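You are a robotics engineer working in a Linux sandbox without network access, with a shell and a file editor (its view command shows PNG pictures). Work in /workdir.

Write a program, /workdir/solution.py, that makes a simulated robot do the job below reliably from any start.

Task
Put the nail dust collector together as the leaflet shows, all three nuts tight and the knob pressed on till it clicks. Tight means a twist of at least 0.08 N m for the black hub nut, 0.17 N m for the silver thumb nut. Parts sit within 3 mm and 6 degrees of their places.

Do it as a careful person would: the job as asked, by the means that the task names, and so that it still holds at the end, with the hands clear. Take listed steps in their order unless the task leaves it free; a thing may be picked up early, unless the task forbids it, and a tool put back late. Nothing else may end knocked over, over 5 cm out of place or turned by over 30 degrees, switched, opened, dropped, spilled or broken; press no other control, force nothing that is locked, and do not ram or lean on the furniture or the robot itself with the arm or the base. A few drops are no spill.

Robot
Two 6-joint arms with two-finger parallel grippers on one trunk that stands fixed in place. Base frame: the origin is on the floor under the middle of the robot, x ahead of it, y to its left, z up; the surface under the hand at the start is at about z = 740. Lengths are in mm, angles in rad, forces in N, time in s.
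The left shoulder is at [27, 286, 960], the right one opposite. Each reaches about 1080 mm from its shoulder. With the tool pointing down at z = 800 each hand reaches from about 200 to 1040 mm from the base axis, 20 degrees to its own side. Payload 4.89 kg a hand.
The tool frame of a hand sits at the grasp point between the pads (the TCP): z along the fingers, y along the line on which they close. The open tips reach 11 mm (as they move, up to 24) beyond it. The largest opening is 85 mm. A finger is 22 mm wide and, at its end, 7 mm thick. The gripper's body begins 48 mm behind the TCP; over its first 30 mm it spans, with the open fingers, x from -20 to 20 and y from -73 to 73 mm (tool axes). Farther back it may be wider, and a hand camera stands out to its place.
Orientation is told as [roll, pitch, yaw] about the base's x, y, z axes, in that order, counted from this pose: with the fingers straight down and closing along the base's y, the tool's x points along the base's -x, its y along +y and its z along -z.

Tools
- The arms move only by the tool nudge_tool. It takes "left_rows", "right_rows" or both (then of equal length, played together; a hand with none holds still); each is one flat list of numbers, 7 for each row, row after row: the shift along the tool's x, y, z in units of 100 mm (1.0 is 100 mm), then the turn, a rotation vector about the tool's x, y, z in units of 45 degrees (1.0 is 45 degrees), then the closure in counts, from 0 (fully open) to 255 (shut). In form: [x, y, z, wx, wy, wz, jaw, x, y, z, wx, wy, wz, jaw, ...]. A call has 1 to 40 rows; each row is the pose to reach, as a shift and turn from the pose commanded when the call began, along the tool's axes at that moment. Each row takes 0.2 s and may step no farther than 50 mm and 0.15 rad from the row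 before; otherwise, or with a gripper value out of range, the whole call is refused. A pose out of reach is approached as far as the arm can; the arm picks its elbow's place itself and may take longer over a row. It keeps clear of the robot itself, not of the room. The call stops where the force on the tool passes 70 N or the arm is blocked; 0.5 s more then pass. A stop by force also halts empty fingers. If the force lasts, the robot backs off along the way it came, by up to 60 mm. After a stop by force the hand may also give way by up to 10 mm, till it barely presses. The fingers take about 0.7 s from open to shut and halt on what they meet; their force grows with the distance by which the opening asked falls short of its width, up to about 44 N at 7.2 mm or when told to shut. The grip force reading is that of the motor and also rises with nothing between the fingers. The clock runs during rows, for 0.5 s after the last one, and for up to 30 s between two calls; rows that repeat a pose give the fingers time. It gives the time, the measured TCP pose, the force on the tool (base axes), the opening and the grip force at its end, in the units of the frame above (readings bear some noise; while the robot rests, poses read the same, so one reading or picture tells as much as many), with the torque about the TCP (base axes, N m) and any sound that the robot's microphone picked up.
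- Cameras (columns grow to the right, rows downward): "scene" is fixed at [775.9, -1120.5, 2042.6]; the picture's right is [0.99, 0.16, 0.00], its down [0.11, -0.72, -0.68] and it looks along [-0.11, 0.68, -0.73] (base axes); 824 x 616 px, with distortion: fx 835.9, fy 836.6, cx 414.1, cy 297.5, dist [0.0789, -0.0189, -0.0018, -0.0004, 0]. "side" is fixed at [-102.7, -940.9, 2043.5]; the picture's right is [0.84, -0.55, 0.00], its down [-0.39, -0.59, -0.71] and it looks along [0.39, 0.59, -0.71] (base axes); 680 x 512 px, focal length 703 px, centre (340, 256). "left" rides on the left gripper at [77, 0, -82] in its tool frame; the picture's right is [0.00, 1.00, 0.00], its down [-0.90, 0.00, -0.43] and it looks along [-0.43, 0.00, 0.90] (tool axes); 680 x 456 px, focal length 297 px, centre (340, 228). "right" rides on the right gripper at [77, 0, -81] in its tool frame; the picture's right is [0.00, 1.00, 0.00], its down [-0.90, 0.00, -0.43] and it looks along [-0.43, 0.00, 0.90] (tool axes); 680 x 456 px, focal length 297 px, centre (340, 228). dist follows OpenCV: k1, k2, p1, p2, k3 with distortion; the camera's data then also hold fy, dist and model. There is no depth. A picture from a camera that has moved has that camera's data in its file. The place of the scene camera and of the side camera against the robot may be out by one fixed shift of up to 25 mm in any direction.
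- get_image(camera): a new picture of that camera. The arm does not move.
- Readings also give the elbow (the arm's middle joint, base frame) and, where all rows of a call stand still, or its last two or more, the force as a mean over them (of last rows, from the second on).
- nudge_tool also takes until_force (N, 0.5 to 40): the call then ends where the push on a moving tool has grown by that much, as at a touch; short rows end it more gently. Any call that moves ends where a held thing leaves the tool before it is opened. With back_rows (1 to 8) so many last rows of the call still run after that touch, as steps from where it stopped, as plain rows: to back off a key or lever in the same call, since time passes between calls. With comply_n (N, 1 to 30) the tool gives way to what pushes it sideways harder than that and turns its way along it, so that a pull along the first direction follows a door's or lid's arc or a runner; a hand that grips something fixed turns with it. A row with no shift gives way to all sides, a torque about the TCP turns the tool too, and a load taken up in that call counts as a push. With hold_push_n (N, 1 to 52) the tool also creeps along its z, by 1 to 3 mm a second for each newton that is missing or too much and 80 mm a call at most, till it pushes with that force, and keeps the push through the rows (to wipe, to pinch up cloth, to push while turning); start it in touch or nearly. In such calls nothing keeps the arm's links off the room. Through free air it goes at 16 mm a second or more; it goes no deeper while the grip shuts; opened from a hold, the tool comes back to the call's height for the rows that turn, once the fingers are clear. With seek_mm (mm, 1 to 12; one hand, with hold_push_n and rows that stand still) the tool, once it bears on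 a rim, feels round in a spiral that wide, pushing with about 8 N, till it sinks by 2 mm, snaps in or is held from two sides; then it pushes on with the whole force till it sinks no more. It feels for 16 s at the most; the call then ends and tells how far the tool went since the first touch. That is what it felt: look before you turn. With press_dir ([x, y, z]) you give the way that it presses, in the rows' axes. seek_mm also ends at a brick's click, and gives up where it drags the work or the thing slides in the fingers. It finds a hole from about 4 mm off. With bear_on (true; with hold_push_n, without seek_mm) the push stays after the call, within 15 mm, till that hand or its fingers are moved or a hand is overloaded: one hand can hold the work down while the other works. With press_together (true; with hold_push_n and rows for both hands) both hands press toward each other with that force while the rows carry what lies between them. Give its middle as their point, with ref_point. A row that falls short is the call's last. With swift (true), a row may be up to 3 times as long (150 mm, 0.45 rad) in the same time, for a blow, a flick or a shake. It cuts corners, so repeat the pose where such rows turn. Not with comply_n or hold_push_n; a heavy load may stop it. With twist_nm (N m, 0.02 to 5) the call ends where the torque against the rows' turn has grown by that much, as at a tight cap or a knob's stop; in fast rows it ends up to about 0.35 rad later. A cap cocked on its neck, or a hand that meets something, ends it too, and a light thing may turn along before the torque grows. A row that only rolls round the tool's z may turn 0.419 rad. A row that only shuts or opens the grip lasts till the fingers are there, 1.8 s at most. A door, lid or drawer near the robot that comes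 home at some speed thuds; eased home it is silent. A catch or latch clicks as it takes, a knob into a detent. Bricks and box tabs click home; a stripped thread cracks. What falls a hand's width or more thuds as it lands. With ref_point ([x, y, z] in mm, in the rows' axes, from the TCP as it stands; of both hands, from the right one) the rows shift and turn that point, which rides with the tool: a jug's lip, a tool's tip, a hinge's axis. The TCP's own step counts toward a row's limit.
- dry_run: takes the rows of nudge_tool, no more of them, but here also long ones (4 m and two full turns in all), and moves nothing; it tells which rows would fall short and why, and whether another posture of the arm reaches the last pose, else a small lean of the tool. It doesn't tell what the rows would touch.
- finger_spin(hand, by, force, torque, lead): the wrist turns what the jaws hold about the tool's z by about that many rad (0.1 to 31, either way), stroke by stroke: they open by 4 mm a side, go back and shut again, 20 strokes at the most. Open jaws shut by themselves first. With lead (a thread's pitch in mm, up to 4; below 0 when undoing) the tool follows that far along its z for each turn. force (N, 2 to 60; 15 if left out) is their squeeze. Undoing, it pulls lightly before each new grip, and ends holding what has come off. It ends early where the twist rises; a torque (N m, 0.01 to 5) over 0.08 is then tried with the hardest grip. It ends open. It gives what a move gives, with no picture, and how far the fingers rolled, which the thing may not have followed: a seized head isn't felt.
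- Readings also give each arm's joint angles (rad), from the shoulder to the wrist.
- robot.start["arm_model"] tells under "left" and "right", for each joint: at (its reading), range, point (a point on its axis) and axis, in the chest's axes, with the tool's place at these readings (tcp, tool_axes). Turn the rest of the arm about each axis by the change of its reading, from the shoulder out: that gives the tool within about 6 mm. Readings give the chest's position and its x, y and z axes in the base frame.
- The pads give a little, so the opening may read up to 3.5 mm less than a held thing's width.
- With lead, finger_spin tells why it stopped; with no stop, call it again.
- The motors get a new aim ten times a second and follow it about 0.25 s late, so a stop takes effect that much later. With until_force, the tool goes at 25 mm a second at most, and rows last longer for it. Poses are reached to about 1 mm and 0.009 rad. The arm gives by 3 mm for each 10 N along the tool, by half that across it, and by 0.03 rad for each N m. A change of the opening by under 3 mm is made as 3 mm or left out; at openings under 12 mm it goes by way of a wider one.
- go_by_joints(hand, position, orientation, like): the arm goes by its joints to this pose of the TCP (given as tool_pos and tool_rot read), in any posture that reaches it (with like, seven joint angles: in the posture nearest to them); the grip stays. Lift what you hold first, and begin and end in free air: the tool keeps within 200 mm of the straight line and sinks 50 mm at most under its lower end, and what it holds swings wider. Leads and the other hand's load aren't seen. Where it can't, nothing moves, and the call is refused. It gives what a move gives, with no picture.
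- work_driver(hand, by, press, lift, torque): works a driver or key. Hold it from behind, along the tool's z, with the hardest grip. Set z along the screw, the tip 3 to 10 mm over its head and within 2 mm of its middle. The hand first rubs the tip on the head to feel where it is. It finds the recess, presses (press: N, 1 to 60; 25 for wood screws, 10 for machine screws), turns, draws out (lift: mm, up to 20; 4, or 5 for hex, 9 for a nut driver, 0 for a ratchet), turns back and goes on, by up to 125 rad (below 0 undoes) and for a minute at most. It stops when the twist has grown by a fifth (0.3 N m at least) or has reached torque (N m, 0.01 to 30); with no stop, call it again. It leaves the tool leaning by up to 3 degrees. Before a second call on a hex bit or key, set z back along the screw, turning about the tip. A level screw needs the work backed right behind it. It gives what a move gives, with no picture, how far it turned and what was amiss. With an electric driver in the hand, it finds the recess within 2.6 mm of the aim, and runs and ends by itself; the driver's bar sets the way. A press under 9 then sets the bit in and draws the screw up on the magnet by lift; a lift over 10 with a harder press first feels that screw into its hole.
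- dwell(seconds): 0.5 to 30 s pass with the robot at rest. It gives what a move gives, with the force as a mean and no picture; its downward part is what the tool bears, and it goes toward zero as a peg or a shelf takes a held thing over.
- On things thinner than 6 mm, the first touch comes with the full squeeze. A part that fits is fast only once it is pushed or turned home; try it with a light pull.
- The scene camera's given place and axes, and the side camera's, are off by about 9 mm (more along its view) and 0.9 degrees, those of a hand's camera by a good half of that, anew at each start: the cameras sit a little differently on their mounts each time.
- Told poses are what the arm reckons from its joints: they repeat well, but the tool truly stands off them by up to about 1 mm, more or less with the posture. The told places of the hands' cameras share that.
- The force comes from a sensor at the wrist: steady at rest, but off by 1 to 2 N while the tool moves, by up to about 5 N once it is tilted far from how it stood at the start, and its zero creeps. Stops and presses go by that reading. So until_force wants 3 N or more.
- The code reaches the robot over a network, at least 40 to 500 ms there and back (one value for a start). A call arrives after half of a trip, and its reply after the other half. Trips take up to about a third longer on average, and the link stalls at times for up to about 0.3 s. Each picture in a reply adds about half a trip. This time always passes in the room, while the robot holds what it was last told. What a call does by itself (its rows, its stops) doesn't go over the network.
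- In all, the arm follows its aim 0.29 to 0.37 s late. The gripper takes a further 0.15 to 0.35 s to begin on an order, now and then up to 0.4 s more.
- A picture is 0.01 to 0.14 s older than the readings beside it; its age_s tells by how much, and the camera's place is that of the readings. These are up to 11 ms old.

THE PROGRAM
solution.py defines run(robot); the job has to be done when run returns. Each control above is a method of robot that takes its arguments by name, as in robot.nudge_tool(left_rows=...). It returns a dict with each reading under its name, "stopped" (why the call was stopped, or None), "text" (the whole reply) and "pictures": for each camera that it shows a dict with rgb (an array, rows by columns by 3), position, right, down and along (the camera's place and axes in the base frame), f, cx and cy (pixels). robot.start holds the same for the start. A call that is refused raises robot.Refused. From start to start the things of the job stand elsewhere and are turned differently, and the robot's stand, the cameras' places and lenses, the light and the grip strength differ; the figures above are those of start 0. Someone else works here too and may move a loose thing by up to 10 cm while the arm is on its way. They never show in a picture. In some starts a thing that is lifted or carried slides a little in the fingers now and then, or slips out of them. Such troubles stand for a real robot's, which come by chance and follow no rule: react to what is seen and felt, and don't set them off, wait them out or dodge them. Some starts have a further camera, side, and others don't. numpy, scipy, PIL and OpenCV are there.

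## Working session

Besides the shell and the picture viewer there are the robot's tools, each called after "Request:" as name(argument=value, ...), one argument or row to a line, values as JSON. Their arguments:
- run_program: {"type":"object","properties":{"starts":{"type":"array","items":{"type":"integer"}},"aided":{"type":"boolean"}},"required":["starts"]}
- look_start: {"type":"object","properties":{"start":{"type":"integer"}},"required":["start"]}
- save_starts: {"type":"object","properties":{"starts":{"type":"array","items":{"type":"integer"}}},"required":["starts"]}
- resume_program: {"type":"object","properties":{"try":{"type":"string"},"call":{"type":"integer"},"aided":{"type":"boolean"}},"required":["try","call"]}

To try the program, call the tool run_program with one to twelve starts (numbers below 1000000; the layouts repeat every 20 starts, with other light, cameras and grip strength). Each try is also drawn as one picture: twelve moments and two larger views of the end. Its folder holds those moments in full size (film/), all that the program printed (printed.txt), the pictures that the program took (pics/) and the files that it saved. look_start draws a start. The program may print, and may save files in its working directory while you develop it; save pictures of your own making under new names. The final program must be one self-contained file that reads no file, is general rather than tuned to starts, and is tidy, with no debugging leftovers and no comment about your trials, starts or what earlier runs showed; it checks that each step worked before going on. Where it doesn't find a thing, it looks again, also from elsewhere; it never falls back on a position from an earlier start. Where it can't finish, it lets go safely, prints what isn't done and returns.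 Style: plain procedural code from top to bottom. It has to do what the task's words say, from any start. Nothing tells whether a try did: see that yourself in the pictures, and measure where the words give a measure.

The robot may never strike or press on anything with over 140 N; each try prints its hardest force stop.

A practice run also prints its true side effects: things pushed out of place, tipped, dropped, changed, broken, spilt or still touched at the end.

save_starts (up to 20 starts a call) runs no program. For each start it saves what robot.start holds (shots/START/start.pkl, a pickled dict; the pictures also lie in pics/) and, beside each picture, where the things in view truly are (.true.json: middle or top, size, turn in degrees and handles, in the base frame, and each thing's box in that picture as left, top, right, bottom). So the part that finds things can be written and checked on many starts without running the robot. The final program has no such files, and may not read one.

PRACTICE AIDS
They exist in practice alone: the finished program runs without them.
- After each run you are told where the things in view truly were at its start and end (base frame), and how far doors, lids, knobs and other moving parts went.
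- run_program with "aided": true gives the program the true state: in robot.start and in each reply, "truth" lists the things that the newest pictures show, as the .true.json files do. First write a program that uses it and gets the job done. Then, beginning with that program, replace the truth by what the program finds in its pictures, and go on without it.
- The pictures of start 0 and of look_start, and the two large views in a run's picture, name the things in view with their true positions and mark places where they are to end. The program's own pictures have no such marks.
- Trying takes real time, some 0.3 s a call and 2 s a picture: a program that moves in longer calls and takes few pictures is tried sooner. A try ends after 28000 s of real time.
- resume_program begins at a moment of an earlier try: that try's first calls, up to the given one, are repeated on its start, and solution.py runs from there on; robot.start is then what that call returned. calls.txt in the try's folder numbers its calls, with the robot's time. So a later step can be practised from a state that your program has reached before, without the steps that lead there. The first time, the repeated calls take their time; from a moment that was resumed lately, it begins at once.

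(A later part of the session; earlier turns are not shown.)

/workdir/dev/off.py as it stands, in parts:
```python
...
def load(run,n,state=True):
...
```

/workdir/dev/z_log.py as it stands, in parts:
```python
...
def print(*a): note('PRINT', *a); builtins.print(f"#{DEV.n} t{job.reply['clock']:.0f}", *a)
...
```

```bash
cd /workdir && sed -n 1,330p dev/d_handle.py
```

```text
# ---------------------------------------------------------------- taking and putting down

PITCH_RANGE = (-0.47, 1.0)
PLAY = 13.0


def gripper_points(gap):
    """Points all over the outside of the gripper and its camera, in the tool frame."""
    half, tip = gap / 2, tip_depth(gap)
    layers = [((-12, -6, 0, 6, 12), (half + 1, half + 5, half + 9), (tip, tip - 4)),
              ((-10, 0, 10), (half + 8, half + 15), (tip - 8, tip - 16, tip - 26, tip - 36)),
              ((-16, 0, 16), (half + 15, half + 34), (tip - 42,)),
              ((-22, 22), (0, 30, 60), (-55,)), ((-42, 42), (0, 30), (-90, -120, -150)), ((60, 80, 100), (0, 25), (-70,))]
    return np.array([(x, side * y, z) for xs, ys, zs in layers for x in xs for y in ys for z in zs for side in (-1, 1)], float)


def obstruction(tools, gaps, views=()):
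    """For each pose and opening, a cost for the points of the gripper that may meet something.

    The housing is known.  With pictures, a low point elsewhere is free only if one shows bare table or board behind it.
    """
    shapes = {gap: gripper_points(gap) for gap in set(gaps)}
    points = np.array([apply(tool, shapes[gap]) for tool, gap in zip(tools, gaps)])
    local = apply(inverse(job.housing), points)
    height = points[..., 2] - job.table
    free = (height > 45) | within(local[..., :2], OUTLINE) | (not views)
    for view in views:
        pixels = project(view, points)
        bare = np.maximum(sample(likeness(view, WOOD), pixels), sample(likeness(view, BOARD), pixels) * (height > BOARD_TOP + 0.5))
        free |= (bare > 0.2) & in_sight(view, pixels)
    struck = np.any([within(local, box, 1.0) for box in solids()] + [height < -1], 0)
    return 1.5 * (~free).sum(1) + 3 * struck.sum(1) + 20 * struck.any(1)


def grip_pose(part, frame, heading=0.0, pitch=0.0):
    """The tool's pose on a part."""
    return frame @ pose((0, 0, part.top - part.depth / 2), tool_axes(heading, pitch)) @ pose((0, 0, part.depth / 2 - tip_depth(part.width)))


def grip(part, frame, heading, pitch, cost, final):
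    """A way to take a part.

    final: whether the part can go to its seat in this grip.  down: the tool's axes for standing it on the table.
    """
    return Record(part=part, frame=frame, tool=grip_pose(part, frame, heading, pitch), width=part.width,
                  down=tool_axes(0, np.clip(pitch, *PITCH_RANGE)), cost=cost, final=final)


def upright_grips(part, frame):
    """Grips on a part that stands or leans a little: square to it, pitched, or, at a pinch, from straight above."""
    hold = pose((0, 0, part.top - part.depth / 2))
    levelled = flat((frame @ hold)[:3, 3], yaw_of(frame)) @ inverse(hold)
    grips = []
    for heading in np.arange(0, 2 * np.pi, part.period or np.pi / 12) + (np.pi / 2 if part.size > 100 else 0):
        grips += [grip(part, frame, heading, pitch, 25 * abs(pitch) + 15 * (pitch != 0), abs(pitch) < 0.2 or part.size > 100)
                  for pitch in (0.0, -0.15, 0.15, -0.3, 0.3, -0.45, 0.45)]
        grips += [grip(part, levelled, heading, 0.0, 24, False)] * (part.size < 100)
    return grips


def righting_grips(part, frame):
    """Grips on a part that lies over, in which pitching the wrist stands it up, or as nearly so as there is room for."""
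    axis, middle, grips = frame[:3, 2], middle_of(part, frame), []
    level = not part.period and abs(axis[2]) > 0.95
    for bearing in np.arctan2(axis[1], axis[0]) + np.arange(12 if level else 1) * np.pi / 6:
        lean = np.arctan2(axis @ [np.cos(bearing), np.sin(bearing), 0], axis[2])
        hinged = centred(part, middle, turn(UP * bearing) @ turn([0, lean, 0]))
        for heading, sign in ((0, 1), (np.pi, -1)):
            for pitch in [*np.linspace(*PITCH_RANGE, 10), 0.0, np.clip(sign * lean, *PITCH_RANGE)]:
                in_hand = wrap(pitch - sign * lean)
                down = np.clip(in_hand, *PITCH_RANGE)
                left = abs(in_hand - down)
                grips.append(grip(part, hinged, heading, in_hand, (8 if left > 0.45 else 0) + 6 * left + abs(pitch) + 0.5 * abs(down), False))
    if part.size < 20 and abs(axis[2]) < 0.4:
        # By its two faces it can only be taken to a roomier place.
        grips += [Record(part=part, frame=frame, width=part.top, down=TOOL_DOWN, cost=30, final=False,
                         tool=pose(middle + UP * (tip_depth(part.top) - 4), tool_axes(np.arctan2(axis[1], axis[0]) + side)))
                  for side in (-np.pi / 2, np.pi / 2)]
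    return grips


def tipping_grips(frame):
    """Grips on the pad when it lies over.

    By its middle it can be taken to a roomier place; by one end, stood leaning so that it tips onto its plate.
    """
    quarters = round(np.arctan2(frame[2, 1], frame[2, 2]) / (np.pi / 2))
    width, height = (PAD.top, PAD.width) if quarters % 2 else (PAD.width, PAD.top)
    lying = pose(middle_of(PAD, frame), frame[:3, :3] @ turn([-quarters * np.pi / 2, 0, 0]))
    levelled = flat(lying[:3, 3], np.arctan2(frame[1, 0], frame[0, 0]))
    ways = [(lying, 0, pitch) for pitch in np.arange(-3, 4) * 0.3] + [(levelled, 0, pitch) for pitch in (-0.3, 0, 0.3)]
    grips = []
    for heading, end in ((0, 1), (np.pi, -1)):
        for body, along, pitch in ways + [(lying, 35, 1.0), (lying, 35, 0.85)] * (quarters != 0):
            tool = body @ pose((end * along, 0, height / 2 - 9), tool_axes(heading, pitch)) @ pose((0, 0, 6 - tip_depth(width)))
            leaning = turn([0, -end * (2.05 - pitch), 0]) @ frame[:3, :3].T @ tool[:3, :3]
            down = turn(-UP * yaw_of(leaning)) @ leaning if along else tool_axes(np.pi / 2, np.clip(pitch, *PITCH_RANGE))
            cost = 20 * (1 - pitch) if along else 28 + 10 * (1 + tool[2, 2]) + 2 * abs(pitch) + 8 * (body is levelled)
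            grips.append(Record(part=PAD, frame=frame, tool=tool, width=width, down=down, cost=cost, final=False))
    return grips


def possible_grips(part, frame):
    if tilt_of(frame) < (1.0 if part.size > 100 else 0.55 if part.period else slack(part)):
        return upright_grips(part, frame)
    return tipping_grips(frame) if part is PAD else righting_grips(part, frame)


def alike(tool, other):
    return apart(tool[:3, 3], other[:3, 3]) < 7 and np.linalg.norm(turn_of(inverse(tool) @ other)) < 0.2


def drawn_up(tool, height):
    """The pose this much higher to which the fingers go along their own faces."""
    way = UP - tool[2, 1] * tool[:3, 1]
    return shifted(tool, way / way[2] * height)


def approach(tool):
    return drawn_up(tool, max(20, job.table + CLEAR + 24 - tool[2, 3]))


def plan_grip(hand, part, frame, views):
    """The grip that is best for what comes next, among those that the arm reaches and has room for."""
    # A small part on the housing is first got off it, in a shallow grip from as straight above as may be.
    cramped = part.size < 20 and over_housing(part, frame)
    floor, grips = apply(frame, part.hull)[:, 2].min() + (4.2 if cramped else 1.2), []
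    for plain in possible_grips(part, frame):
        for aside in (0, -5, 5) if part.size < 30 else (0, -20, 20) if part in (FILTER, PAD) else (0,):
            tool = shifted(plain.tool, aside * (plain.tool[:3, 0] if part.size < 30 else frame[:3, int(part is FILTER)]))
            lift = max(0.0, floor - apply(tool, [(x, 0, tip_depth(plain.width)) for x in (-11, 11)])[:, 2].min())
            tool = shifted(tool, UP * lift)
            if abs(yaw_of(tool)) < SWING and allowed(hand, tool) and allowed(hand, approach(tool)):
                cost = plain.cost + 18 * (aside != 0) + 0.3 * lift + abs(yaw_of(tool)) + 25 * cramped * (np.pi - tilt_of(tool))
                cost += 25 * sum(alike(tool, miss) for miss in job.misses)
                grips += [Record(**dict(vars(plain), tool=tool, gap=plain.width + play, cost=cost + 2 * (PLAY - play))) for play in (PLAY, 6)]
    if not grips:
        raise Trouble("it is out of reach")
    blocked = obstruction([way.tool for way in grips], [way.gap for way in grips], views * (part.size < 100))
    best = int(np.argmin(blocked + [way.cost for way in grips]))
    trace(f"grip: blocked {blocked[best]} (min {blocked.min()}) gap {grips[best].gap} final {grips[best].final} down {grips[best].down[:, 2]}", grips[best].tool, grips[best].cost)
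    return grips[best]


def drag_clear(hand, way):
    """Draws a part to where there is room for this grip, with the shut finger tips on its top."""
    part, shifts = way.part, patch(42, 6)
    costs = obstruction([shifted(way.tool, shift) for shift in shifts], [way.width + PLAY + 8] * len(shifts))
    shift = shifts[np.argmin(costs + [np.linalg.norm(shift) + 300 * (1 - resting(part, shifted(way.frame, shift))) for shift in shifts])]
    top = [*middle_of(part, way.frame)[:2], apply(way.frame, part.hull)[:, 2].max() + tip_depth(SHUT)]
    yaws = wrap(yaw_of(job.housing) + np.arange(4) * np.pi / 4, np.pi)
    tools = [pose(top + offset, tool_axes(yaw)) for yaw in yaws for offset in patch(9, 1.5)]
    tool = tools[int(np.argmin(obstruction(tools, [SHUT] * len(tools)) + [3 * apart(top, tool[:3, 3]) for tool in tools]))]
    trace(f"drag {shift}", tool, 0)
    travel(hand, approach(tool), gap=SHUT)
    if not lower(hand, tool[2, 3] - 14, 4) or abs(tool_pose(hand)[2, 3] - tool[2, 3]) > 6:
        raise Trouble("it was not felt where it was seen")
    move(hand, shifted(arms[hand].aim, shift), step=3, hold_push_n=5)
    reset_aim(hand)
    job.left_at, job.misses = shifted(way.frame, shift), []
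    rise(hand)


def carrying_height():
    """The height of the TCP at which the held part clears everything on the table, as it was taken and upright."""
    held = job.held
    points = np.vstack([apply(held.seat, held.part.hull), (0, 0, tip_depth(held.width) + 4)])
    lowest = min((points @ axes[2, :3]).min() for axes in (held.tool, held.down))
    return job.table + CLEAR + min(-lowest, 95)


def go_down_to(hand, tool, part, gap):
    """Brings the open fingers to this pose round a part, or as near as still gives them a hold."""
    travel(hand, approach(tool), gap=gap)
    if move(hand, tool, step=5, until_force=5):
        if tool_pose(hand)[2, 3] > tool[2, 3] + part.depth - 3:
            raise Trouble("the fingers met something on their way to it")
        move(hand, shifted(arms[hand].aim, UP * 1.0))


def take(hand, part, frame, views):
    """Picks the part up.  From then on job.held tells how it sits in the hand, and how the camera sees it there."""
    held = plan_grip(hand, part, frame, views)
    job.misses.append(held.tool)
    if part in (HUB_NUT, THUMB_NUT, KNOB, PAD) and obstruction([held.tool], [held.gap])[0] > 60 * (len(job.misses) % 2):
        drag_clear(hand, held)
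        raise Trouble("it lay too close to the housing, and was drawn aside")
    go_down_to(hand, held.tool, part, held.gap)
    excess = set_gap(hand, SHUT) - held.width
    if not -2.5 < excess < 1.5:
        held.final = False
        if part.size > 100 or abs(excess) > 4.5:
            raise Trouble(f"the fingers shut to {held.width + excess:.1f} mm")
    held.hand, held.views, held.seat = hand, views, inverse(held.tool) @ held.frame
    held.seat[:3, 3] += (held.tool - tool_pose(hand))[:3, 3] @ held.tool[:3, :3] * [1, 0, 1]
    view = look(hand)
    held.seen = inverse(view_tool(view)) @ fit(part.edges, view_tool(view) @ held.seat, [view], IN_HAND)[0]
    trace(f"taken {held.seat[:3, 3]} seen {held.seen[:3, 3]}", held.seen, excess)
    if move(hand, shifted(arms[hand].aim, UP * 12), step=4, until_force=7):
        move(hand, held.tool, step=4)
        raise Trouble("it does not come free")
    job.misses.pop()
    job.emptied.append(frame[:3, 3])
    job.held = held
    lift_clear(25)


def lift_clear(step):
    hand = job.held.hand
    move(hand, within_reach(hand, at_height(arms[hand].aim, max(arms[hand].aim[2, 3], carrying_height()))), step=step)


def still_held():
    return reading(job.held.hand, "finger_gap") > job.held.width - 7


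def let_go(hand, gap):
    """Opens the fingers and takes the hand straight up, clear of everything."""
    set_gap(hand, gap)
    job.held = None
    rise(hand)


def rise(hand):
    aim = arms[hand].aim
    top = max(aim[2, 3], job.table + CLEAR + 24)
    move(hand, drawn_up(aim, min(20, top - aim[2, 3])), step=10)
    move(hand, within_reach(hand, at_height(arms[hand].aim, top)), step=30)


def put_down(tool, gap):
    """Sets the held part down with the tool at about this pose, and opens to this gap."""
    held = job.held
    hand, above = held.hand, at_height(tool, max(carrying_height(), tool[2, 3] + 10))
    travel(hand, within_reach(hand, above), step=25)
    move(hand, shifted(above, UP * -2))
    lower(hand, tool[2, 3] - 10, 4)
    job.left_at = tool_pose(hand) @ held.seat
    let_go(hand, gap)


def room_on_table(hands):
    """The tool's pose that stands the held part, as upright as the wrist allows, on a bare place that all these hands reach."""
    held, part = job.held, job.held.part
    views, bare = held.views + list(job.surveys.values()), ~EVERYWHERE
    for view in views:
        pixels = level_pixels(view, job.table)
        bare |= (sample(bareness(view) if part.size > 100 else likeness(view, WOOD), pixels) > 0.1) & in_sight(view, pixels)
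    room, more_room = (disc_mean(bare, EVERYWHERE, part.size + margin) for margin in (25 * (part.size < 100), 60))
    wanted = (room > 0.96) & (AREA[..., 0] > 430) & (AREA[..., 0] < 720) & (apart(AREA, middle_of(HOUSING, job.housing)) > 150 + part.size)
    costs = (apart(AREA, held.tool[:3, 3]) / 25 + 60 * (1 - more_room))[::8, ::8][wanted[::8, ::8]]
    lowest = (apply(held.seat, part.hull) @ held.down[2]).min()
    middle = held.down @ middle_of(part, held.seat)
    options = [(pose([*(spot - middle[:2]), job.table - lowest], held.down), cost)
               for spot, cost in zip(AREA[::8, ::8][wanted[::8, ::8]], costs) if all(reaches(hand, spot + [25, 0]) for hand in hands)]
    options = [(tool, cost) for tool, cost in options if allowed(held.hand, at_height(tool, carrying_height())) and wrist_of(tool)[0] > 320]
    if not options:
        return None
    tools, costs = zip(*options)
    blocked = obstruction([shifted(tool, UP * 5) for tool in tools], [held.width + PLAY] * len(tools), views)
    return tools[int(np.argmin(blocked + costs))]


def over_housing(part, frame):
    return terrain(apply(frame, part.hull)[:, :2]).any()


def put_back():
    """Sets the held part down again where it was taken, or on the table if it lay on the housing and there is room."""
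    held = job.held
    lift_clear(8)
    room = room_on_table([held.hand]) if over_housing(held.part, held.frame) else None
    put_down(held.tool if room is None else room, held.gap if room is None else held.width + PLAY)


def recover():
    """After a trouble: puts back what is held, and gets the working hand clear."""
    if job.held and still_held():
        try:
            put_back()
        except Trouble as trouble:
            print(f"{job.held.part.name}: {trouble}")
    if job.held:
        job.left_at = tool_pose(job.held.hand) @ job.held.seat
    for hand in arms:
        if not arms[hand].parked and arms[hand].gap < OPEN:
            let_go(hand, min(OPEN, max(arms[hand].gap, reading(hand, "finger_gap") + 9)))


# ---------------------------------------------------------------- fitting
# A seat: the part's final place in the housing's frame, the height of its underside as it first meets its
# peg or recess, the height to which it then slips, and by how much the hand may stop short of that.
# bulk: boxes round the fitted part.  torque: what a nut is tightened to.

def seat_for(part, place, entry, rest, short, bulk, torque=0.0):
    return Record(part=part, place=np.array(place, float), entry=entry, rest=rest, short=short, bulk=bulk, torque=torque)


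STEPS = [[seat_for(MOTOR, (0, 0, 8), 13, 8, 3.5, [(-20, 20, -20, 20, 0, 22), (-3, 3, -3, 3, 0, 49)])],
         [seat_for(FAN, (0, 0, 22), 49, 21.5, 4.5, [(-x, x, -y, y, 0, z) for x, y, z in ((14, 14, 38), (37, 37, 24), (50, 20, 24), (20, 50, 24))])],
         [seat_for(HUB_NUT, (0, 0, 38), 49, 44, 2.6, [], 0.15)],
         [seat_for(FILTER, (0, 0, FILTER_FLOOR), STUD_TOP, FILTER_FLOOR, 4.5, [(-92, 92, -67, 67, 40, 74)])],
         [seat_for(GRILLE, (0, 0, GRILLE_FLOOR), STUD_TOP, GRILLE_FLOOR, 4.5, [(-92, 92, -67, 67, 40, 77), (-5, 5, -18, 18, 40, 92)])],
         *[[seat_for(THUMB_NUT, (x, 0, 77), STUD_TOP, 83, 2.6, [(x - 12, x + 12, -12, 12, 60, 91)], 0.26) for x in (-STUD_X, STUD_X)]] * 2,
         [seat_for(KNOB, (*STEM, 53.5), STEM_TOP, 55, 4.0, [(53, 80, -111, -85, RIM, 71)])],
         [seat_for(PAD, (-24.25, -98.3, 47), RIM, 47, 4.3, [(-84, 35, -118, -79, 40, 79.5)])]]
RETRIES = [(0.0, 0.0)] + [(radius * np.cos(a), radius * np.sin(a)) for radius, count in ((0.9, 6), (1.8, 10))
                          for a in np.arange(count) * 2 * np.pi / count]


def seat_pose(seat, z=None):
    """Where the part belongs.  The fan and its nut follow the motor's shaft."""
    place = seat.place + (job.shaft if seat.part in (FAN, HUB_NUT) else 0)
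    return job.housing @ pose([*place[:2], seat.place[2] if z is None else z])


def placing_pose(seat, held, z):
    """The tool's pose that has the held part over its seat at this height, with the wrist turned least."""
    part = seat.part
    tool = seat_pose(seat, z) @ inverse(held)
    if part is KNOB:
        # The fingers shut along the filter's side, for there is no room between it and the knob.
        change = wrap(yaw_of(job.housing) + np.pi / 2, np.pi) - yaw_of(tool)
    else:
        change = (wrap(yaw_of(tool), part.period) if part.period else 0) - yaw_of(tool)
    return seat_pose(seat, z) @ flat((0, 0, 0), change) @ inverse(held)
```

```bash
cd /workdir && sed -n 330,600p dev/d_handle.py; cat dev/z_log.py
```

```text
def follow_held(view):
    """Measures how far the held part has slid up or down in the fingers, and marks what it hides of the picture."""
    held, tool = job.held, view_tool(view)
    rises = np.arange(-10, 8, 0.4)
    scores = edge_scores(held.part.edges, tool @ held.seen, [view], np.outer(rises, UP), 1.0, 1)
    trace(f"slid {rises[scores.argmax()]:.1f} over {scores[abs(rises) < 1.3].max():.2f}", tool @ held.seen, scores.max())
    if scores.max() > max(0.2, scores[abs(rises) < 1.3].max() + 0.05):
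        slid = rises[scores.argmax()] * tool[2, :3]
        held.seen, held.seat = shifted(held.seen, slid), shifted(held.seat, slid)
    view.covered |= cover(view, [apply(tool @ held.seat, held.part.hull)], 6)


def hover(seat, z, step):
    """Holds the part over its seat, and measures both."""
    held = job.held
    travel(held.hand, placing_pose(seat, held.seat, z), step=step)
    view = look(held.hand)
    if not still_held():
        raise Slipped
    follow_held(view)
    if held.part not in BULKY:
        follow_housing([view])


def way_left(seat):
    """How far the held part still stands over the height to which it should slip."""
    return (tool_pose(job.held.hand) - placing_pose(seat, job.held.seat, seat.rest))[2, 3]


def insert(seat):
    """Carries the held part to its seat and lowers it till it is in; after a miss it tries close by."""
    held = job.held
    hand, arm = held.hand, arms[held.hand]
    hover(seat, CLEAR + 2, 25)
    if seat.entry < RIM:
        hover(seat, seat.entry + 12, 15)
    for x, y in RETRIES:
        above = placing_pose(seat, held.seat, seat.entry + 3)
        above = shifted(above, turn(UP * yaw_of(above)) @ [x, y, 0])
        move(hand, at_height(arm.aim, max(arm.aim[2, 3], above[2, 3])), above, step=8)
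        for force in (5, 10, 15):
            lower(hand, tool_pose(hand)[2, 3] - way_left(seat) - 5.5, force, 3.0)
            trace(f"try {x:.1f} {y:.1f} left {way_left(seat):.1f} of {seat.entry - seat.rest}", inverse(job.housing) @ tool_pose(hand) @ held.seat, force)
            if not still_held():
                raise Slipped
            if not -4.5 < way_left(seat) < seat.short:
                follow_held(look(hand))
            if -4.5 < way_left(seat) < seat.short:
                return
            if not 0 < way_left(seat) < seat.entry - seat.rest - 1.3:
                break
    raise Trouble("it would not go in")


def wrist(hand, steps, **options):
    """Runs rows, each a sink (mm), a roll (rad) and a gap, counted from the pose at the start.  Tells if a twist ended it."""
    arm = arms[hand]
    rows = [float(x) for sink, roll, gap in steps for x in (0, 0, sink / 100, 0, 0, roll / (np.pi / 4), counts(gap))]
    sink, roll, arm.gap = steps[-1]
    arm.aim = arm.aim @ flat((0, 0, sink), roll)
    stopped = send("nudge_tool", **{f"{hand}_rows": rows}, **options)["stopped"]
    if stopped:
        reset_aim(hand)
        if "torque grew" not in stopped:
            raise Trouble(stopped)
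    return bool(stopped)


def rolls(hand, yaw, step):
    angle = yaw_of(arms[hand].aim) - yaw
    count = int(abs(angle) / step) + 1
    return [angle * (k + 1) / count for k in range(count)]


def grip_again(hand, part, sink, yaw, gap):
    """Opens, follows the nut down, turns back to this heading and shuts to this gap."""
    wide, angles = part.width + 9, rolls(hand, yaw, 0.41)
    wrist(hand, [(0, 0, wide), *[(sink, angle, wide) for angle in (0, *angles, angles[-1])], (sink, angles[-1], gap)])


def tighten(hand, seat):
    """Turns the nut on in small steps while reading the twist.  Tells whether it is tight."""
    grip_again(hand, seat.part, 0, 1.0, seat.part.width + 9)
    zero, most = reading(hand, "wrist_torque")[2], 0.0
    set_gap(hand, SHUT)
    for count in range(36):
        wrist(hand, [(0, 0.06, SHUT)])
        most = max(most, reading(hand, "wrist_torque")[2] - zero)
        if most > seat.torque or (count > 4 and most < 0.06):
            break
    trace(f"tighten {count} steps", tool_pose(hand), most)
    return most > seat.torque


def screw(hand, seat, height):
    """Runs the nut down its thread from this height, stroke by stroke, and tightens it.  The pitch is 1 mm."""
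    part, turns, sink = seat.part, seat.rest - height, 0.0
    set_gap(hand, part.width + 9)
    move(hand, grip_pose(part, flat(seat_pose(seat, height)[:3, 3], yaw_of(arms[hand].aim))), step=3)
    for _ in range(16):
        grip_again(hand, part, sink, SWING, part.width - 3)
        if reading(hand, "finger_gap") < part.width - 2.2:
            raise Trouble(f"the {part.name} is not on its thread")
        gap = arms[hand].gap
        stopped = wrist(hand, [(0, angle, gap) for angle in rolls(hand, -SWING, 0.41 if turns < 4.6 else 0.25)], twist_nm=0.1)
        stroke = (SWING - yaw_of(arms[hand].aim)) / (2 * np.pi)
        turns += stroke
        trace(f"turns {turns:.2f}", tool_pose(hand), stopped)
        sink = stroke if turns < seat.rest - seat.place[2] + 0.5 else 0.0
        if stopped and tighten(hand, seat):
            return
    raise Trouble(f"the {part.name} did not get tight")


def press_home(hand, seat):
    """Presses on the knob with the shut finger tips till it clicks, yielding to what pushes sideways."""
    arm = arms[hand]
    set_gap(hand, KNOB.width + 9)
    top = pose(apply(seat_pose(seat, seat.rest), (0, 0, KNOB.top + tip_depth(0))), arm.aim[:3, :3])
    move(hand, at_height(arm.aim, top[2, 3] + 6), shifted(top, UP * 6), step=8)
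    set_gap(hand, SHUT)
    zero, push = reading(hand, "ft_force"), np.zeros(3)
    lower(hand, top[2, 3] - 4, 4, 3.0)
    for _ in range(20):
        if "snap" in job.heard or push[2] > 50:
            break
        move(hand, shifted(arm.aim, [0.15 * push[0], 0.15 * push[1], -2.5]))
        push = reading(hand, "ft_force") - zero
    move(hand, shifted(top, UP * 10), step=5)
    if "snap" not in job.heard and push[2] < 50:
        raise Trouble("the knob did not click")


def on_seat(seat, frame, highest):
    """Whether a part at this pose is in its seat, its underside no higher than given."""
    part = seat.part
    local = inverse(seat_pose(seat)) @ frame
    turned = abs(wrap(yaw_of(local), part.period)) if part.period else 0.0
    return (np.hypot(*local[:2, 3]) < 2.8 and -3.5 < local[2, 3] < highest - seat.place[2] + 3
            and tilt_of(local) < max(0.09, slack(part)) and turned < 0.09)


def confirm(hand, seat):
    """Looks whether the part sits as it should."""
    part = seat.part
    views = look_down_on(hand, seat_pose(seat)[:3, 3])
    job.taken.append(seat)
    try:
        offset = UP * (follow_housing(views)[2, 3] - job.table)
    finally:
        job.taken.pop()
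    lean = 1e-3 if part is PAD else 0.03
    frame, support = fit(part.edges, shifted(seat_pose(seat), offset), views, (3, 3, 3, lean, lean, 0.05), (5, 4, 3, 2, 1.5, 1.5))
    trace("confirm", inverse(job.housing) @ shifted(frame, -offset), support)
    if support * tinted(part, frame, views) ** 2 < 0.44 or not on_seat(seat, shifted(frame, -offset), seat.place[2]):
        raise Trouble(f"the {part.name} is not seen in its place")
    if part in (MOTOR, FAN):
        job.shaft = (inverse(job.housing) @ frame)[:3, 3] * [1, 1, 0]


def try_to_fit(part, seats):
    """One go at a step.  Gives the seat once the part is fitted there, or None if it was only stood elsewhere."""
    hand, frame, views = find(WHOLE_FAN if part is FAN else part, seats)
    felt_home, job.felt_home = job.felt_home, None
    if felt_home and on_seat(felt_home, frame, felt_home.place[2]):
        return felt_home
    in_reach = reachable(hand, seats)
    seat = next((seat for seat in in_reach if on_seat(seat, frame, seat.rest)), None)
    if seat is None:
        job.heard, job.left_at = "", frame
        if part is HUB_NUT and fitted("fan") and over_open_well(frame[:3, 3]) and (job.misses or frame[2, 3] < job.table + 23):
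            raise Lost("the hub nut lies in the well, beside the fan")
        if part in BULKY and in_reach and not over_housing(part, frame):
            # These parts hide the housing from the hand that holds them, so it is measured beforehand.
            follow_housing(look_down_on(hand, seat_pose(in_reach[0])[:3, 3]))
        take(hand, part, frame, views)
        if not job.held.final or not in_reach:
            room = room_on_table([hand] if in_reach else list(arms))
            if room is None:
                raise Trouble("no room was found to stand it")
            put_down(room, job.held.width + PLAY)
            return None
        seat = in_reach[0]
        insert(seat)
        job.held, job.left_at, height = None, seat_pose(seat), seat.rest
    elif seat.torque or part is KNOB:
        height = np.clip(frame[2, 3] - job.table, seat.place[2], seat.rest)
        go_down_to(hand, placing_pose(seat, inverse(grip_pose(part, np.eye(4))), height), part, part.width + 10)
    if seat.torque:
        screw(hand, seat, height)
    if part is KNOB:
        press_home(hand, seat)
    let_go(hand, part.width + (5 if part is PAD else 10))
    job.felt_home = seat
    confirm(hand, seat)
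    return seat


def keep_trying(part, seats, last=None):
    """Has fresh goes after each slip or miss, till the part is fitted or, with no seats given, stands on the table."""
    job.left_at, job.felt_home, job.misses, job.dead_ends = last, None, [], []
    reason = "it would not stand upright"
    for _ in range(14):
        try:
            seat = try_to_fit(part, seats)
        except Lost:
            raise
        except (Trouble, job.robot.Refused) as trouble:
            print(f"{part.name}: {trouble}")
            reason = trouble
            recover()
            if isinstance(trouble, HousingMoved):
                find_housing()
            continue
        if seat:
            job.taken.append(seat)
            print(f"{part.name}: fitted")
        if seat or not seats:
            return job.left_at
    raise Trouble(f"the {part.name} could not be fitted: {reason}")


def clear_well():
    """Lifts the fan off, takes the hub nut out of the well, and puts the fan on again.  Gives the nut's pose."""
    nut, seat = job.left_at, job.taken.pop()
    fan = keep_trying(FAN, [], seat_pose(seat))
    job.surveys = {}
    for viewpoint in VIEWPOINTS[:2]:
        survey(*viewpoint)
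    nut = keep_trying(HUB_NUT, [], nut)
    keep_trying(FAN, [seat], fan)
    return nut


def fit_part(seats):
    """Does one step of the leaflet."""
    seats = [seat for seat in seats if not any(seat is other for other in job.taken)]
    try:
        keep_trying(seats[0].part, seats)
    except Lost as trouble:
        if seats[0].part is not HUB_NUT or job.left_at is None:
            raise
        print(f"hub nut: {trouble}")
        keep_trying(HUB_NUT, seats, clear_well())


def run(robot):
    job.robot, job.reply, job.heard = robot, robot.start, ""
    job.table, job.housing, job.shaft = 740.0, None, np.zeros(3)
    job.surveys, job.taken, job.emptied = {}, [], []
    job.held = job.left_at = None
    for hand, side in (("left", 1), ("right", -1)):
        shoulder = np.add(robot.start["chest position"], robot.start["arm_model"][hand]["point"][0])
        arms[hand] = Record(side=side, shoulder=shoulder, gap=OPEN, parked=False, balance=None,
                            bias=np.zeros(3), mount=np.eye(4), camera_place=CAMERA_PLACE)
        reset_aim(hand)
    try:
        prepare()
        for seats in STEPS:
            fit_part(seats)
        print("The dust collector is put together.")
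    except (Trouble, robot.Refused) as trouble:
        print(f"Stopped: {trouble}.  Not done: " + ", ".join(seats[0].part.name for seats in STEPS[len(job.taken):]))
    try:
        recover()
        for hand in arms:
            if not arms[hand].parked:
                park(hand)
    except (Trouble, robot.Refused) as trouble:
        print(f"The hands could not be taken clear: {trouble}")


# ---- dev logging
import pickle, time, os, traceback, builtins
np.set_printoptions(precision=2, suppress=True, linewidth=220, legacy='1.25')
DEV = Record(n=0, t0=time.time(), cap=1900)
_log = open('log.txt', 'w')
def note(*a): builtins.print(*a, file=_log, flush=True)
def print(*a): note('PRINT', *a); builtins.print(f"#{DEV.n} t{job.reply['clock']:.0f}", *a)
def show(T):
    return f"{T[:3,3]} yaw {np.degrees(yaw_of(T)):.1f} tilt {np.degrees(np.arccos(np.clip(T[2,2],-1,1))):.1f}"
def trace(what, T, s): note(what, show(T), f'{s:.2f}')
def state():
    j = {k: v for k, v in vars(job).items() if k in ('table', 'housing', 'shaft', 'emptied', 'left_at', 'heard', 'misses', 'dead_ends')}
    j['taken'] = [(s.part.name, tuple(s.place)) for s in job.taken]; j['surveys'] = {k: v.n for k, v in job.surveys.items()}
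    j['held'] = job.held and dict(vars(job.held), part=job.held.part.name, views=[v.n for v in job.held.views])
    return dict(job=j, arms={h: dict(vars(a)) for h, a in arms.items()})
_send = send
def send(control, **arguments):
    if job.reply['clock'] > DEV.cap: raise TimeoutError('dev time cap')
    r = _send(control, **arguments); DEV.n += 1
    h = 'left' if 'left_rows' in arguments else 'right'
    opts = ' '.join(f'{k}={v}' if not k.endswith('_rows') else f'{len(v)//7}r' for k, v in arguments.items())
    known = ('clock', 'left_', 'right_', 'left joints', 'right joints', 'chest ')
    extra = [l for l in r['text'].split('\n') if not l.startswith(known)]
    T = tool_pose(h); e = T[:3, 3] - arms[h].aim[:3, 3]
    note(f"  #{DEV.n} t{r['clock']} {h[0]} {opts} p{T[:3,3].round(1)} y{np.degrees(yaw_of(T)):.0f} e{e.round(1)} F{r[h+'_ft_force']} Mz{r[h+'_wrist_torque'][2]} g{r[h+'_finger_gap']}/{r[h+'_finger_force']}", *extra)
    return r
NAMES = {'fan motor': 'motor', 'fan wheel': 'fan', 'black hub nut': 'hub nut', 'pleated filter': 'filter', 'grille': 'grille', 'silver thumb nut': 'thumb nut', 'speed knob': 'knob', 'wrist pad': 'pad', 'collector housing': 'housing'}
DEV.part = 'housing'
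def truth_of(r):
    t = r.get('truth') or []
    return t.get('things', []) if isinstance(t, dict) else t
def look(hand):
    r = job.robot.get_image(camera=hand); shot = r['pictures'][hand]; gap = float(reading(hand, 'finger_gap'))
    v = make_view(hand, shot, gap); DEV.n += 1; v.n = DEV.n
    ok, png = cv2.imencode('.png', np.asarray(shot['rgb'])[:, :, ::-1], [cv2.IMWRITE_PNG_COMPRESSION, 1])
    pickle.dump(dict(hand=hand, shot=dict(shot, rgb=png), gap=gap, truth=r.get('truth'), **state()), open(f'v{DEV.n:03d}.pkl', 'wb'))
    tr = [t for t in truth_of(r) if NAMES.get(t['name']) == DEV.part]
    note(f"  #{DEV.n} look {hand}", *[f"TRUE {t['centre']} yaw {t['yaw']} tilt {t['tilt']}" for t in tr])
    return v
_fit_part = fit_part
def fit_part(seats):
    DEV.part = seats[0].part.name
    note('STEP', seats[0].part.name, DEV.n); pickle.dump(state(), open(f's{DEV.n:03d}.pkl', 'wb')); return _fit_part(seats)
_run = run
def run(robot):
    try: _run(robot)
    except Exception: note(traceback.format_exc()); print(' | '.join(traceback.format_exc().strip().split('\n')[-4:])[-300:])
    print('real', round(time.time() - DEV.t0), 'cpu', round(time.process_time()))
```

```bash
cd /workdir && cat dev/t18.py dev/k.sh dev/pl.sh dev/summ.py | head -120; python3 - <<'E'
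import pickle,collections
c=pickle.load(open('/workdir/dev/cases.pkl','rb'))
print(len(c)); print(c[0].keys() if isinstance(c[0],dict) else c[0])
E
```

```text
exec(open('/workdir/dev/off.py').read())
C=pickle.load(open('/workdir/dev/cases.pkl','rb'))
a=sys.argv[1:]; verbose='-v' in a; a=[x for x in a if x!='-v']
if not verbose: trace=lambda *a:None
ids=eval(a[0]) if a else range(len(C))
def centre(part,T):
    h=part.hull; return apply(T,(0,0,(h[:,2].max()+h[:,2].min())/2))
for i in ids:
    c=C[i]; part=PARTS[c['part']]; part=WHOLE_FAN if part is FAN else part; V=[load(c['run'],n) for n in c['ns'][:3]]; job.misses=[]; t=time.time()
    last=c['last']; place=last[:3,3]
    found = sightings(part, V[0], (apart(AREA, place) < 140) & (terrain(AREA) == 0))
    guess, merit = max(found, key=lambda item: item[1] - 0.001 * apart(item[0][:3, 3], place), default=(last, 0))
    guess, merit = best_fit(part, [guess, last], V)
    T,s=hunt(part,V,last,guess[:3,3]); e=np.linalg.norm(centre(part,T)-c['centre']); dt=np.degrees(tilt_of(T))-c['tilt']
    print('OK ' if e<4 and abs(dt)<10 else 'BAD',i,c['part'],c['centre'],c['tilt'],'=>',centre(part,T).round(),f"tilt {np.degrees(tilt_of(T)):.0f} merit {s:.2f} rest {resting(part,T):.2f} tint {tinted(part,T,V):.2f} {time.time()-t:.0f}s",flush=True)
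    pickle.dump(T,open(f'/tmp/case{i}.pkl','wb'))
#!/bin/bash
# k.sh run from to : key lines only
f=$(ls -d /workdir/runs/*$1 | tail -1)/log.txt
awk -v a=${2:-0} -v b=${3:-9999} '/^  #/{n=substr($1,2)+0} n>=a && n<=b {
 if ($0 ~ /TRUE/) { t=$0; sub(/.*look [a-z]+ /,"",t); gsub(/\.0/,"",t); if (t!=last) print "#" n, t; last=t }
 else if ($0 ~ /stopped|heard/) print
 else if ($0 !~ /^  #|^sighting|^guess|^housing|^calib|^ |^level/) print n, $0 }' $f | sed -e "s/'//g; s/the force on the tool changed by as much as was asked; the commanded pose now lies on the row.*/TOUCH/; s/(right hand)//; s/(left hand)//; s/  */ /g; s/\[ /[/g; s/ \]/]/g; s/, /,/g; s/; the commanded.*//" | cut -c1-${4:-170}
#!/bin/bash
# pl.sh run from to : compact log
f=/workdir/runs/$1/log.txt; [ -f $f ] || f=/workdir/runs/$1/printed.txt
awk -v a=${2:-0} -v b=${3:-9999} '/^  #/{n=substr($1,2)+0} n>=a && n<=b' $f | grep -v '^\.\.\.' | sed -e "s/'//g; s/_rows//g; s/the force on the tool changed by as much as was asked; the commanded pose now lies on the row.*/TOUCH/; s/(right hand)//; s/(left hand)//; s/  */ /g; s/\[ /[/g; s/ \]/]/g; s/, /,/g; s/nudge //" | cut -c1-${4:-260}
import json,glob,pickle,numpy as np
for s in range(20):
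    things={}
    for c in ['scene','left','right','side']:
        try: t=json.load(open(f'shots/{s}/pics/000_{c}.true.json'))['things']
        except Exception as e: print('no',c); continue
        for x in t:
            if 'size' in x: things[(x['name'],tuple(x['centre']))]=x
            elif s in(4,): print('   ??',c,x)
    st=pickle.load(open(f'shots/{s}/start.pkl','rb'))
    print('START',s,st['left_tool_pos'],st['right_tool_pos'])
    print('   '+'; '.join(f"{x['name'].split()[-1] if 'nut' not in x['name'] else x['name'].split()[1]} {int(x['centre'][0])},{int(x['centre'][1])},{int(x['foot_top_z'][0])} {int(x['yaw'])}{' TILT'+str(x['tilt']) if x['tilt'] else ''}" for k,x in sorted(things.items())))
147
dict_keys(['run', 'ns', 'part', 'last', 'centre', 'yaw', 'tilt'])
```

```bash
cd /workdir && python3 - <<'E'
import pickle,collections
c=pickle.load(open('/workdir/dev/cases.pkl','rb'))
d=collections.defaultdict(list)
for i,x in enumerate(c): d[x['part']].append(i)
for k,v in d.items(): print(k,len(v),v)
E
export OMP_NUM_THREADS=1 OPENBLAS_NUM_THREADS=1
(timeout 3000 python3 dev/t18.py "[i for i,c in enumerate(C) if c['part'] not in ('hub nut','fan')][0::2]" > /tmp/r18a.txt 2>&1 &)
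(timeout 3000 python3 dev/t18.py "[i for i,c in enumerate(C) if c['part'] not in ('hub nut','fan')][1::2]" > /tmp/r18b.txt 2>&1 &)
sleep 500; cat /tmp/r18a.txt /tmp/r18b.txt | cut -c1-150
```

```text
motor 22 [0, 1, 4, 5, 10, 11, 12, 44, 45, 46, 48, 54, 55, 56, 58, 59, 64, 65, 70, 71, 72, 73]
fan 13 [2, 6, 7, 47, 50, 57, 60, 61, 66, 67, 74, 75, 76]
hub nut 47 [3, 8, 9, 62, 63, 68, 69, 77, 78, 109, 110, 111, 112, 113, 114, 115, 116, 117, 118, 119, 120, 121, 122, 123, 124, 125, 126, 127, 128, 129, 130, 131, 132, 133, 134, 135, 136, 137, 138, 139, 140, 141, 142, 143, 144, 145, 146]
filter 9 [13, 15, 20, 21, 49, 79, 85, 86, 92]
grille 14 [14, 16, 22, 41, 42, 51, 52, 53, 80, 81, 87, 88, 93, 94]
thumb nut 15 [17, 18, 19, 23, 24, 25, 82, 83, 84, 89, 90, 91, 95, 96, 97]
knob 15 [26, 27, 30, 31, 34, 35, 37, 38, 43, 98, 99, 102, 103, 105, 107]
pad 12 [28, 29, 32, 33, 36, 39, 40, 100, 101, 104, 106, 108]
OK  0 motor [577.  -3. 811.] 10 => [577.  -4. 812.] tilt 11 merit 0.72 rest 1.00 tint 1.00 32s
OK  4 motor [598. -28. 768.] 0 => [597. -29. 768.] tilt 0 merit 0.92 rest 1.00 tint 1.00 37s
OK  10 motor [659. -64. 764.] 12 => [660. -65. 765.] tilt 12 merit 0.88 rest 1.00 tint 1.00 41s
OK  12 motor [572. -88. 758.] 104 => [573. -88. 757.] tilt 104 merit 0.69 rest 1.00 tint 1.00 47s
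OK  14 grille [675. 217. 793.] 23 => [674. 217. 793.] tilt 23 merit 0.81 rest 1.00 tint 1.00 75s
OK  16 grille [646.  79. 823.] 0 => [646.  79. 825.] tilt 0 merit 0.81 rest 1.00 tint 1.00 58s
OK  18 thumb nut [721.  57. 830.] 0 => [720.  57. 831.] tilt 2 merit 0.68 rest 1.00 tint 1.00 17s
OK  20 filter [875. 188. 777.] 24 => [876. 187. 777.] tilt 24 merit 0.61 rest 1.00 tint 1.00 45s
OK  22 grille [622. 155. 823.] 0 => [621. 155. 824.] tilt 0 merit 0.85 rest 1.00 tint 1.00 75s
OK  24 thumb nut [641. 186. 824.] 0 => [640. 185. 824.] tilt 1 merit 0.66 rest 1.00 tint 1.00 18s
OK  26 knob [ 672. -165.  756.] 180 => [ 671. -167.  755.] tilt 180 merit 0.91 rest 1.00 tint 1.00 9s
OK  28 pad [781. -12. 770.] 5 => [780. -12. 770.] tilt 6 merit 0.89 rest 1.00 tint 1.00 44s
OK  1 motor [582.  -6. 814.] 0 => [582.  -6. 815.] tilt 0 merit 0.72 rest 1.00 tint 1.00 32s
OK  5 motor [616.  -7. 768.] 0 => [615.  -8. 768.] tilt 0 merit 0.92 rest 1.00 tint 1.00 38s
OK  11 motor [651. -96. 761.] 123 => [652. -97. 762.] tilt 123 merit 0.79 rest 1.00 tint 1.00 48s
OK  13 filter [838. 353. 758.] 0 => [838. 354. 758.] tilt 0 merit 0.92 rest 1.00 tint 1.00 26s
OK  15 filter [683. 163. 804.] 0 => [684. 164. 804.] tilt 0 merit 0.64 rest 1.00 tint 1.00 47s
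BAD 17 thumb nut [ 714. -218.  755.] 0 => [ 670. -189.  755.] tilt 6 merit 0.80 rest 1.00 tint 1.00 8s
BAD 19 thumb nut [579.  82. 830.] 90 => [587. -62. 763.] tilt 127 merit 0.58 rest 1.00 tint 1.00 18s
OK  21 filter [707. 348. 758.] 0 => [706. 348. 758.] tilt 0 merit 0.85 rest 1.00 tint 1.00 43s
OK  23 thumb nut [649. 114. 824.] 0 => [648. 114. 824.] tilt 2 merit 0.67 rest 1.00 tint 1.00 13s
OK  25 thumb nut [614. 217. 824.] 0 => [613. 217. 824.] tilt 3 merit 0.66 rest 1.00 tint 1.00 12s
OK  27 knob [618.  84. 802.] 0 => [618.  85. 803.] tilt 0 merit 0.89 rest 1.00 tint 1.00 8s
OK  29 pad [635. 193. 803.] 0 => [635. 194. 805.] tilt 4 merit 0.74 rest 1.00 tint 1.00 31s
OK  31 knob [394. -52. 753.] 90 => [394. -54. 754.] tilt 92 merit 0.85 rest 1.00 tint 1.00 5s
OK  33 pad [594.  -2. 807.] 11 => [595.  -3. 807.] tilt 10 merit 0.79 rest 1.00 tint 1.00 35s
OK  35 knob [ 663. -124.  754.] 34 => [ 664. -125.  754.] tilt 36 merit 0.89 rest 1.00 tint 1.00 7s
OK  37 knob [681.  42. 802.] 0 => [681.  42. 803.] tilt 1 merit 0.95 rest 1.00 tint 1.00 9s
OK  39 pad [720. -64. 810.] 0 => [720. -64. 811.] tilt 1 merit 0.93 rest 1.00 tint 1.00 51s
OK  41 grille [634. 409. 757.] 0 => [634. 409. 758.] tilt 0 merit 0.91 rest 1.00 tint 1.00 41s
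OK  43 knob [581.  28. 748.] 180 => [581.  28. 749.] tilt 179 merit 0.89 rest 1.00 tint 1.00 10s
```

```bash
sleep 570; cat /tmp/r18a.txt /tmp/r18b.txt | grep -c OK; cat /tmp/r18a.txt /tmp/r18b.txt | grep BAD | cut -c1-150; pgrep -f t18.py
```

```text
60
BAD 17 thumb nut [ 714. -218.  755.] 0 => [ 670. -189.  755.] tilt 6 merit 0.80 rest 1.00 tint 1.00 8s
BAD 19 thumb nut [579.  82. 830.] 90 => [587. -62. 763.] tilt 127 merit 0.58 rest 1.00 tint 1.00 18s
BAD 81 grille [667.  64. 832.] 5 => [764. 148. 798.] tilt 45 merit 0.42 rest 0.98 tint 1.00 50s
BAD 85 filter [841. 244. 800.] 29 => [815. 136. 810.] tilt 43 merit 0.22 rest 0.99 tint 1.00 51s
BAD 89 thumb nut [ 679. -258.  755.] 3 => [ 782. -318.  755.] tilt 3 merit 0.82 rest 1.00 tint 1.00 10s
6286
6288
6290
6291
```

```bash
sleep 420; cat /tmp/r18a.txt /tmp/r18b.txt | grep -c OK; cat /tmp/r18a.txt /tmp/r18b.txt | grep BAD | cut -c1-150; pgrep -f t18.py
```

```text
75
BAD 84 thumb nut [663. -71. 750.] 41 => [781. -72. 753.] tilt 86 merit 0.72 rest 1.00 tint 1.00 24s
BAD 90 thumb nut [ 647. -260.  755.] 180 => [ 782. -318.  756.] tilt 3 merit 0.80 rest 1.00 tint 1.00 10s
BAD 94 grille [601. 193. 797.] 27 => [602. 190. 792.] tilt 27 merit 0.52 rest 1.00 tint 1.00 78s
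BAD 17 thumb nut [ 714. -218.  755.] 0 => [ 670. -189.  755.] tilt 6 merit 0.80 rest 1.00 tint 1.00 8s
BAD 19 thumb nut [579.  82. 830.] 90 => [587. -62. 763.] tilt 127 merit 0.58 rest 1.00 tint 1.00 18s
BAD 81 grille [667.  64. 832.] 5 => [764. 148. 798.] tilt 45 merit 0.42 rest 0.98 tint 1.00 50s
BAD 85 filter [841. 244. 800.] 29 => [815. 136. 810.] tilt 43 merit 0.22 rest 0.99 tint 1.00 51s
BAD 89 thumb nut [ 679. -258.  755.] 3 => [ 782. -318.  755.] tilt 3 merit 0.82 rest 1.00 tint 1.00 10s
BAD 95 thumb nut [ -700. -1834.    13.] 90 => [832. -88. 754.] tilt 40 merit 0.55 rest 1.00 tint 1.00 17s
6286
6290
```

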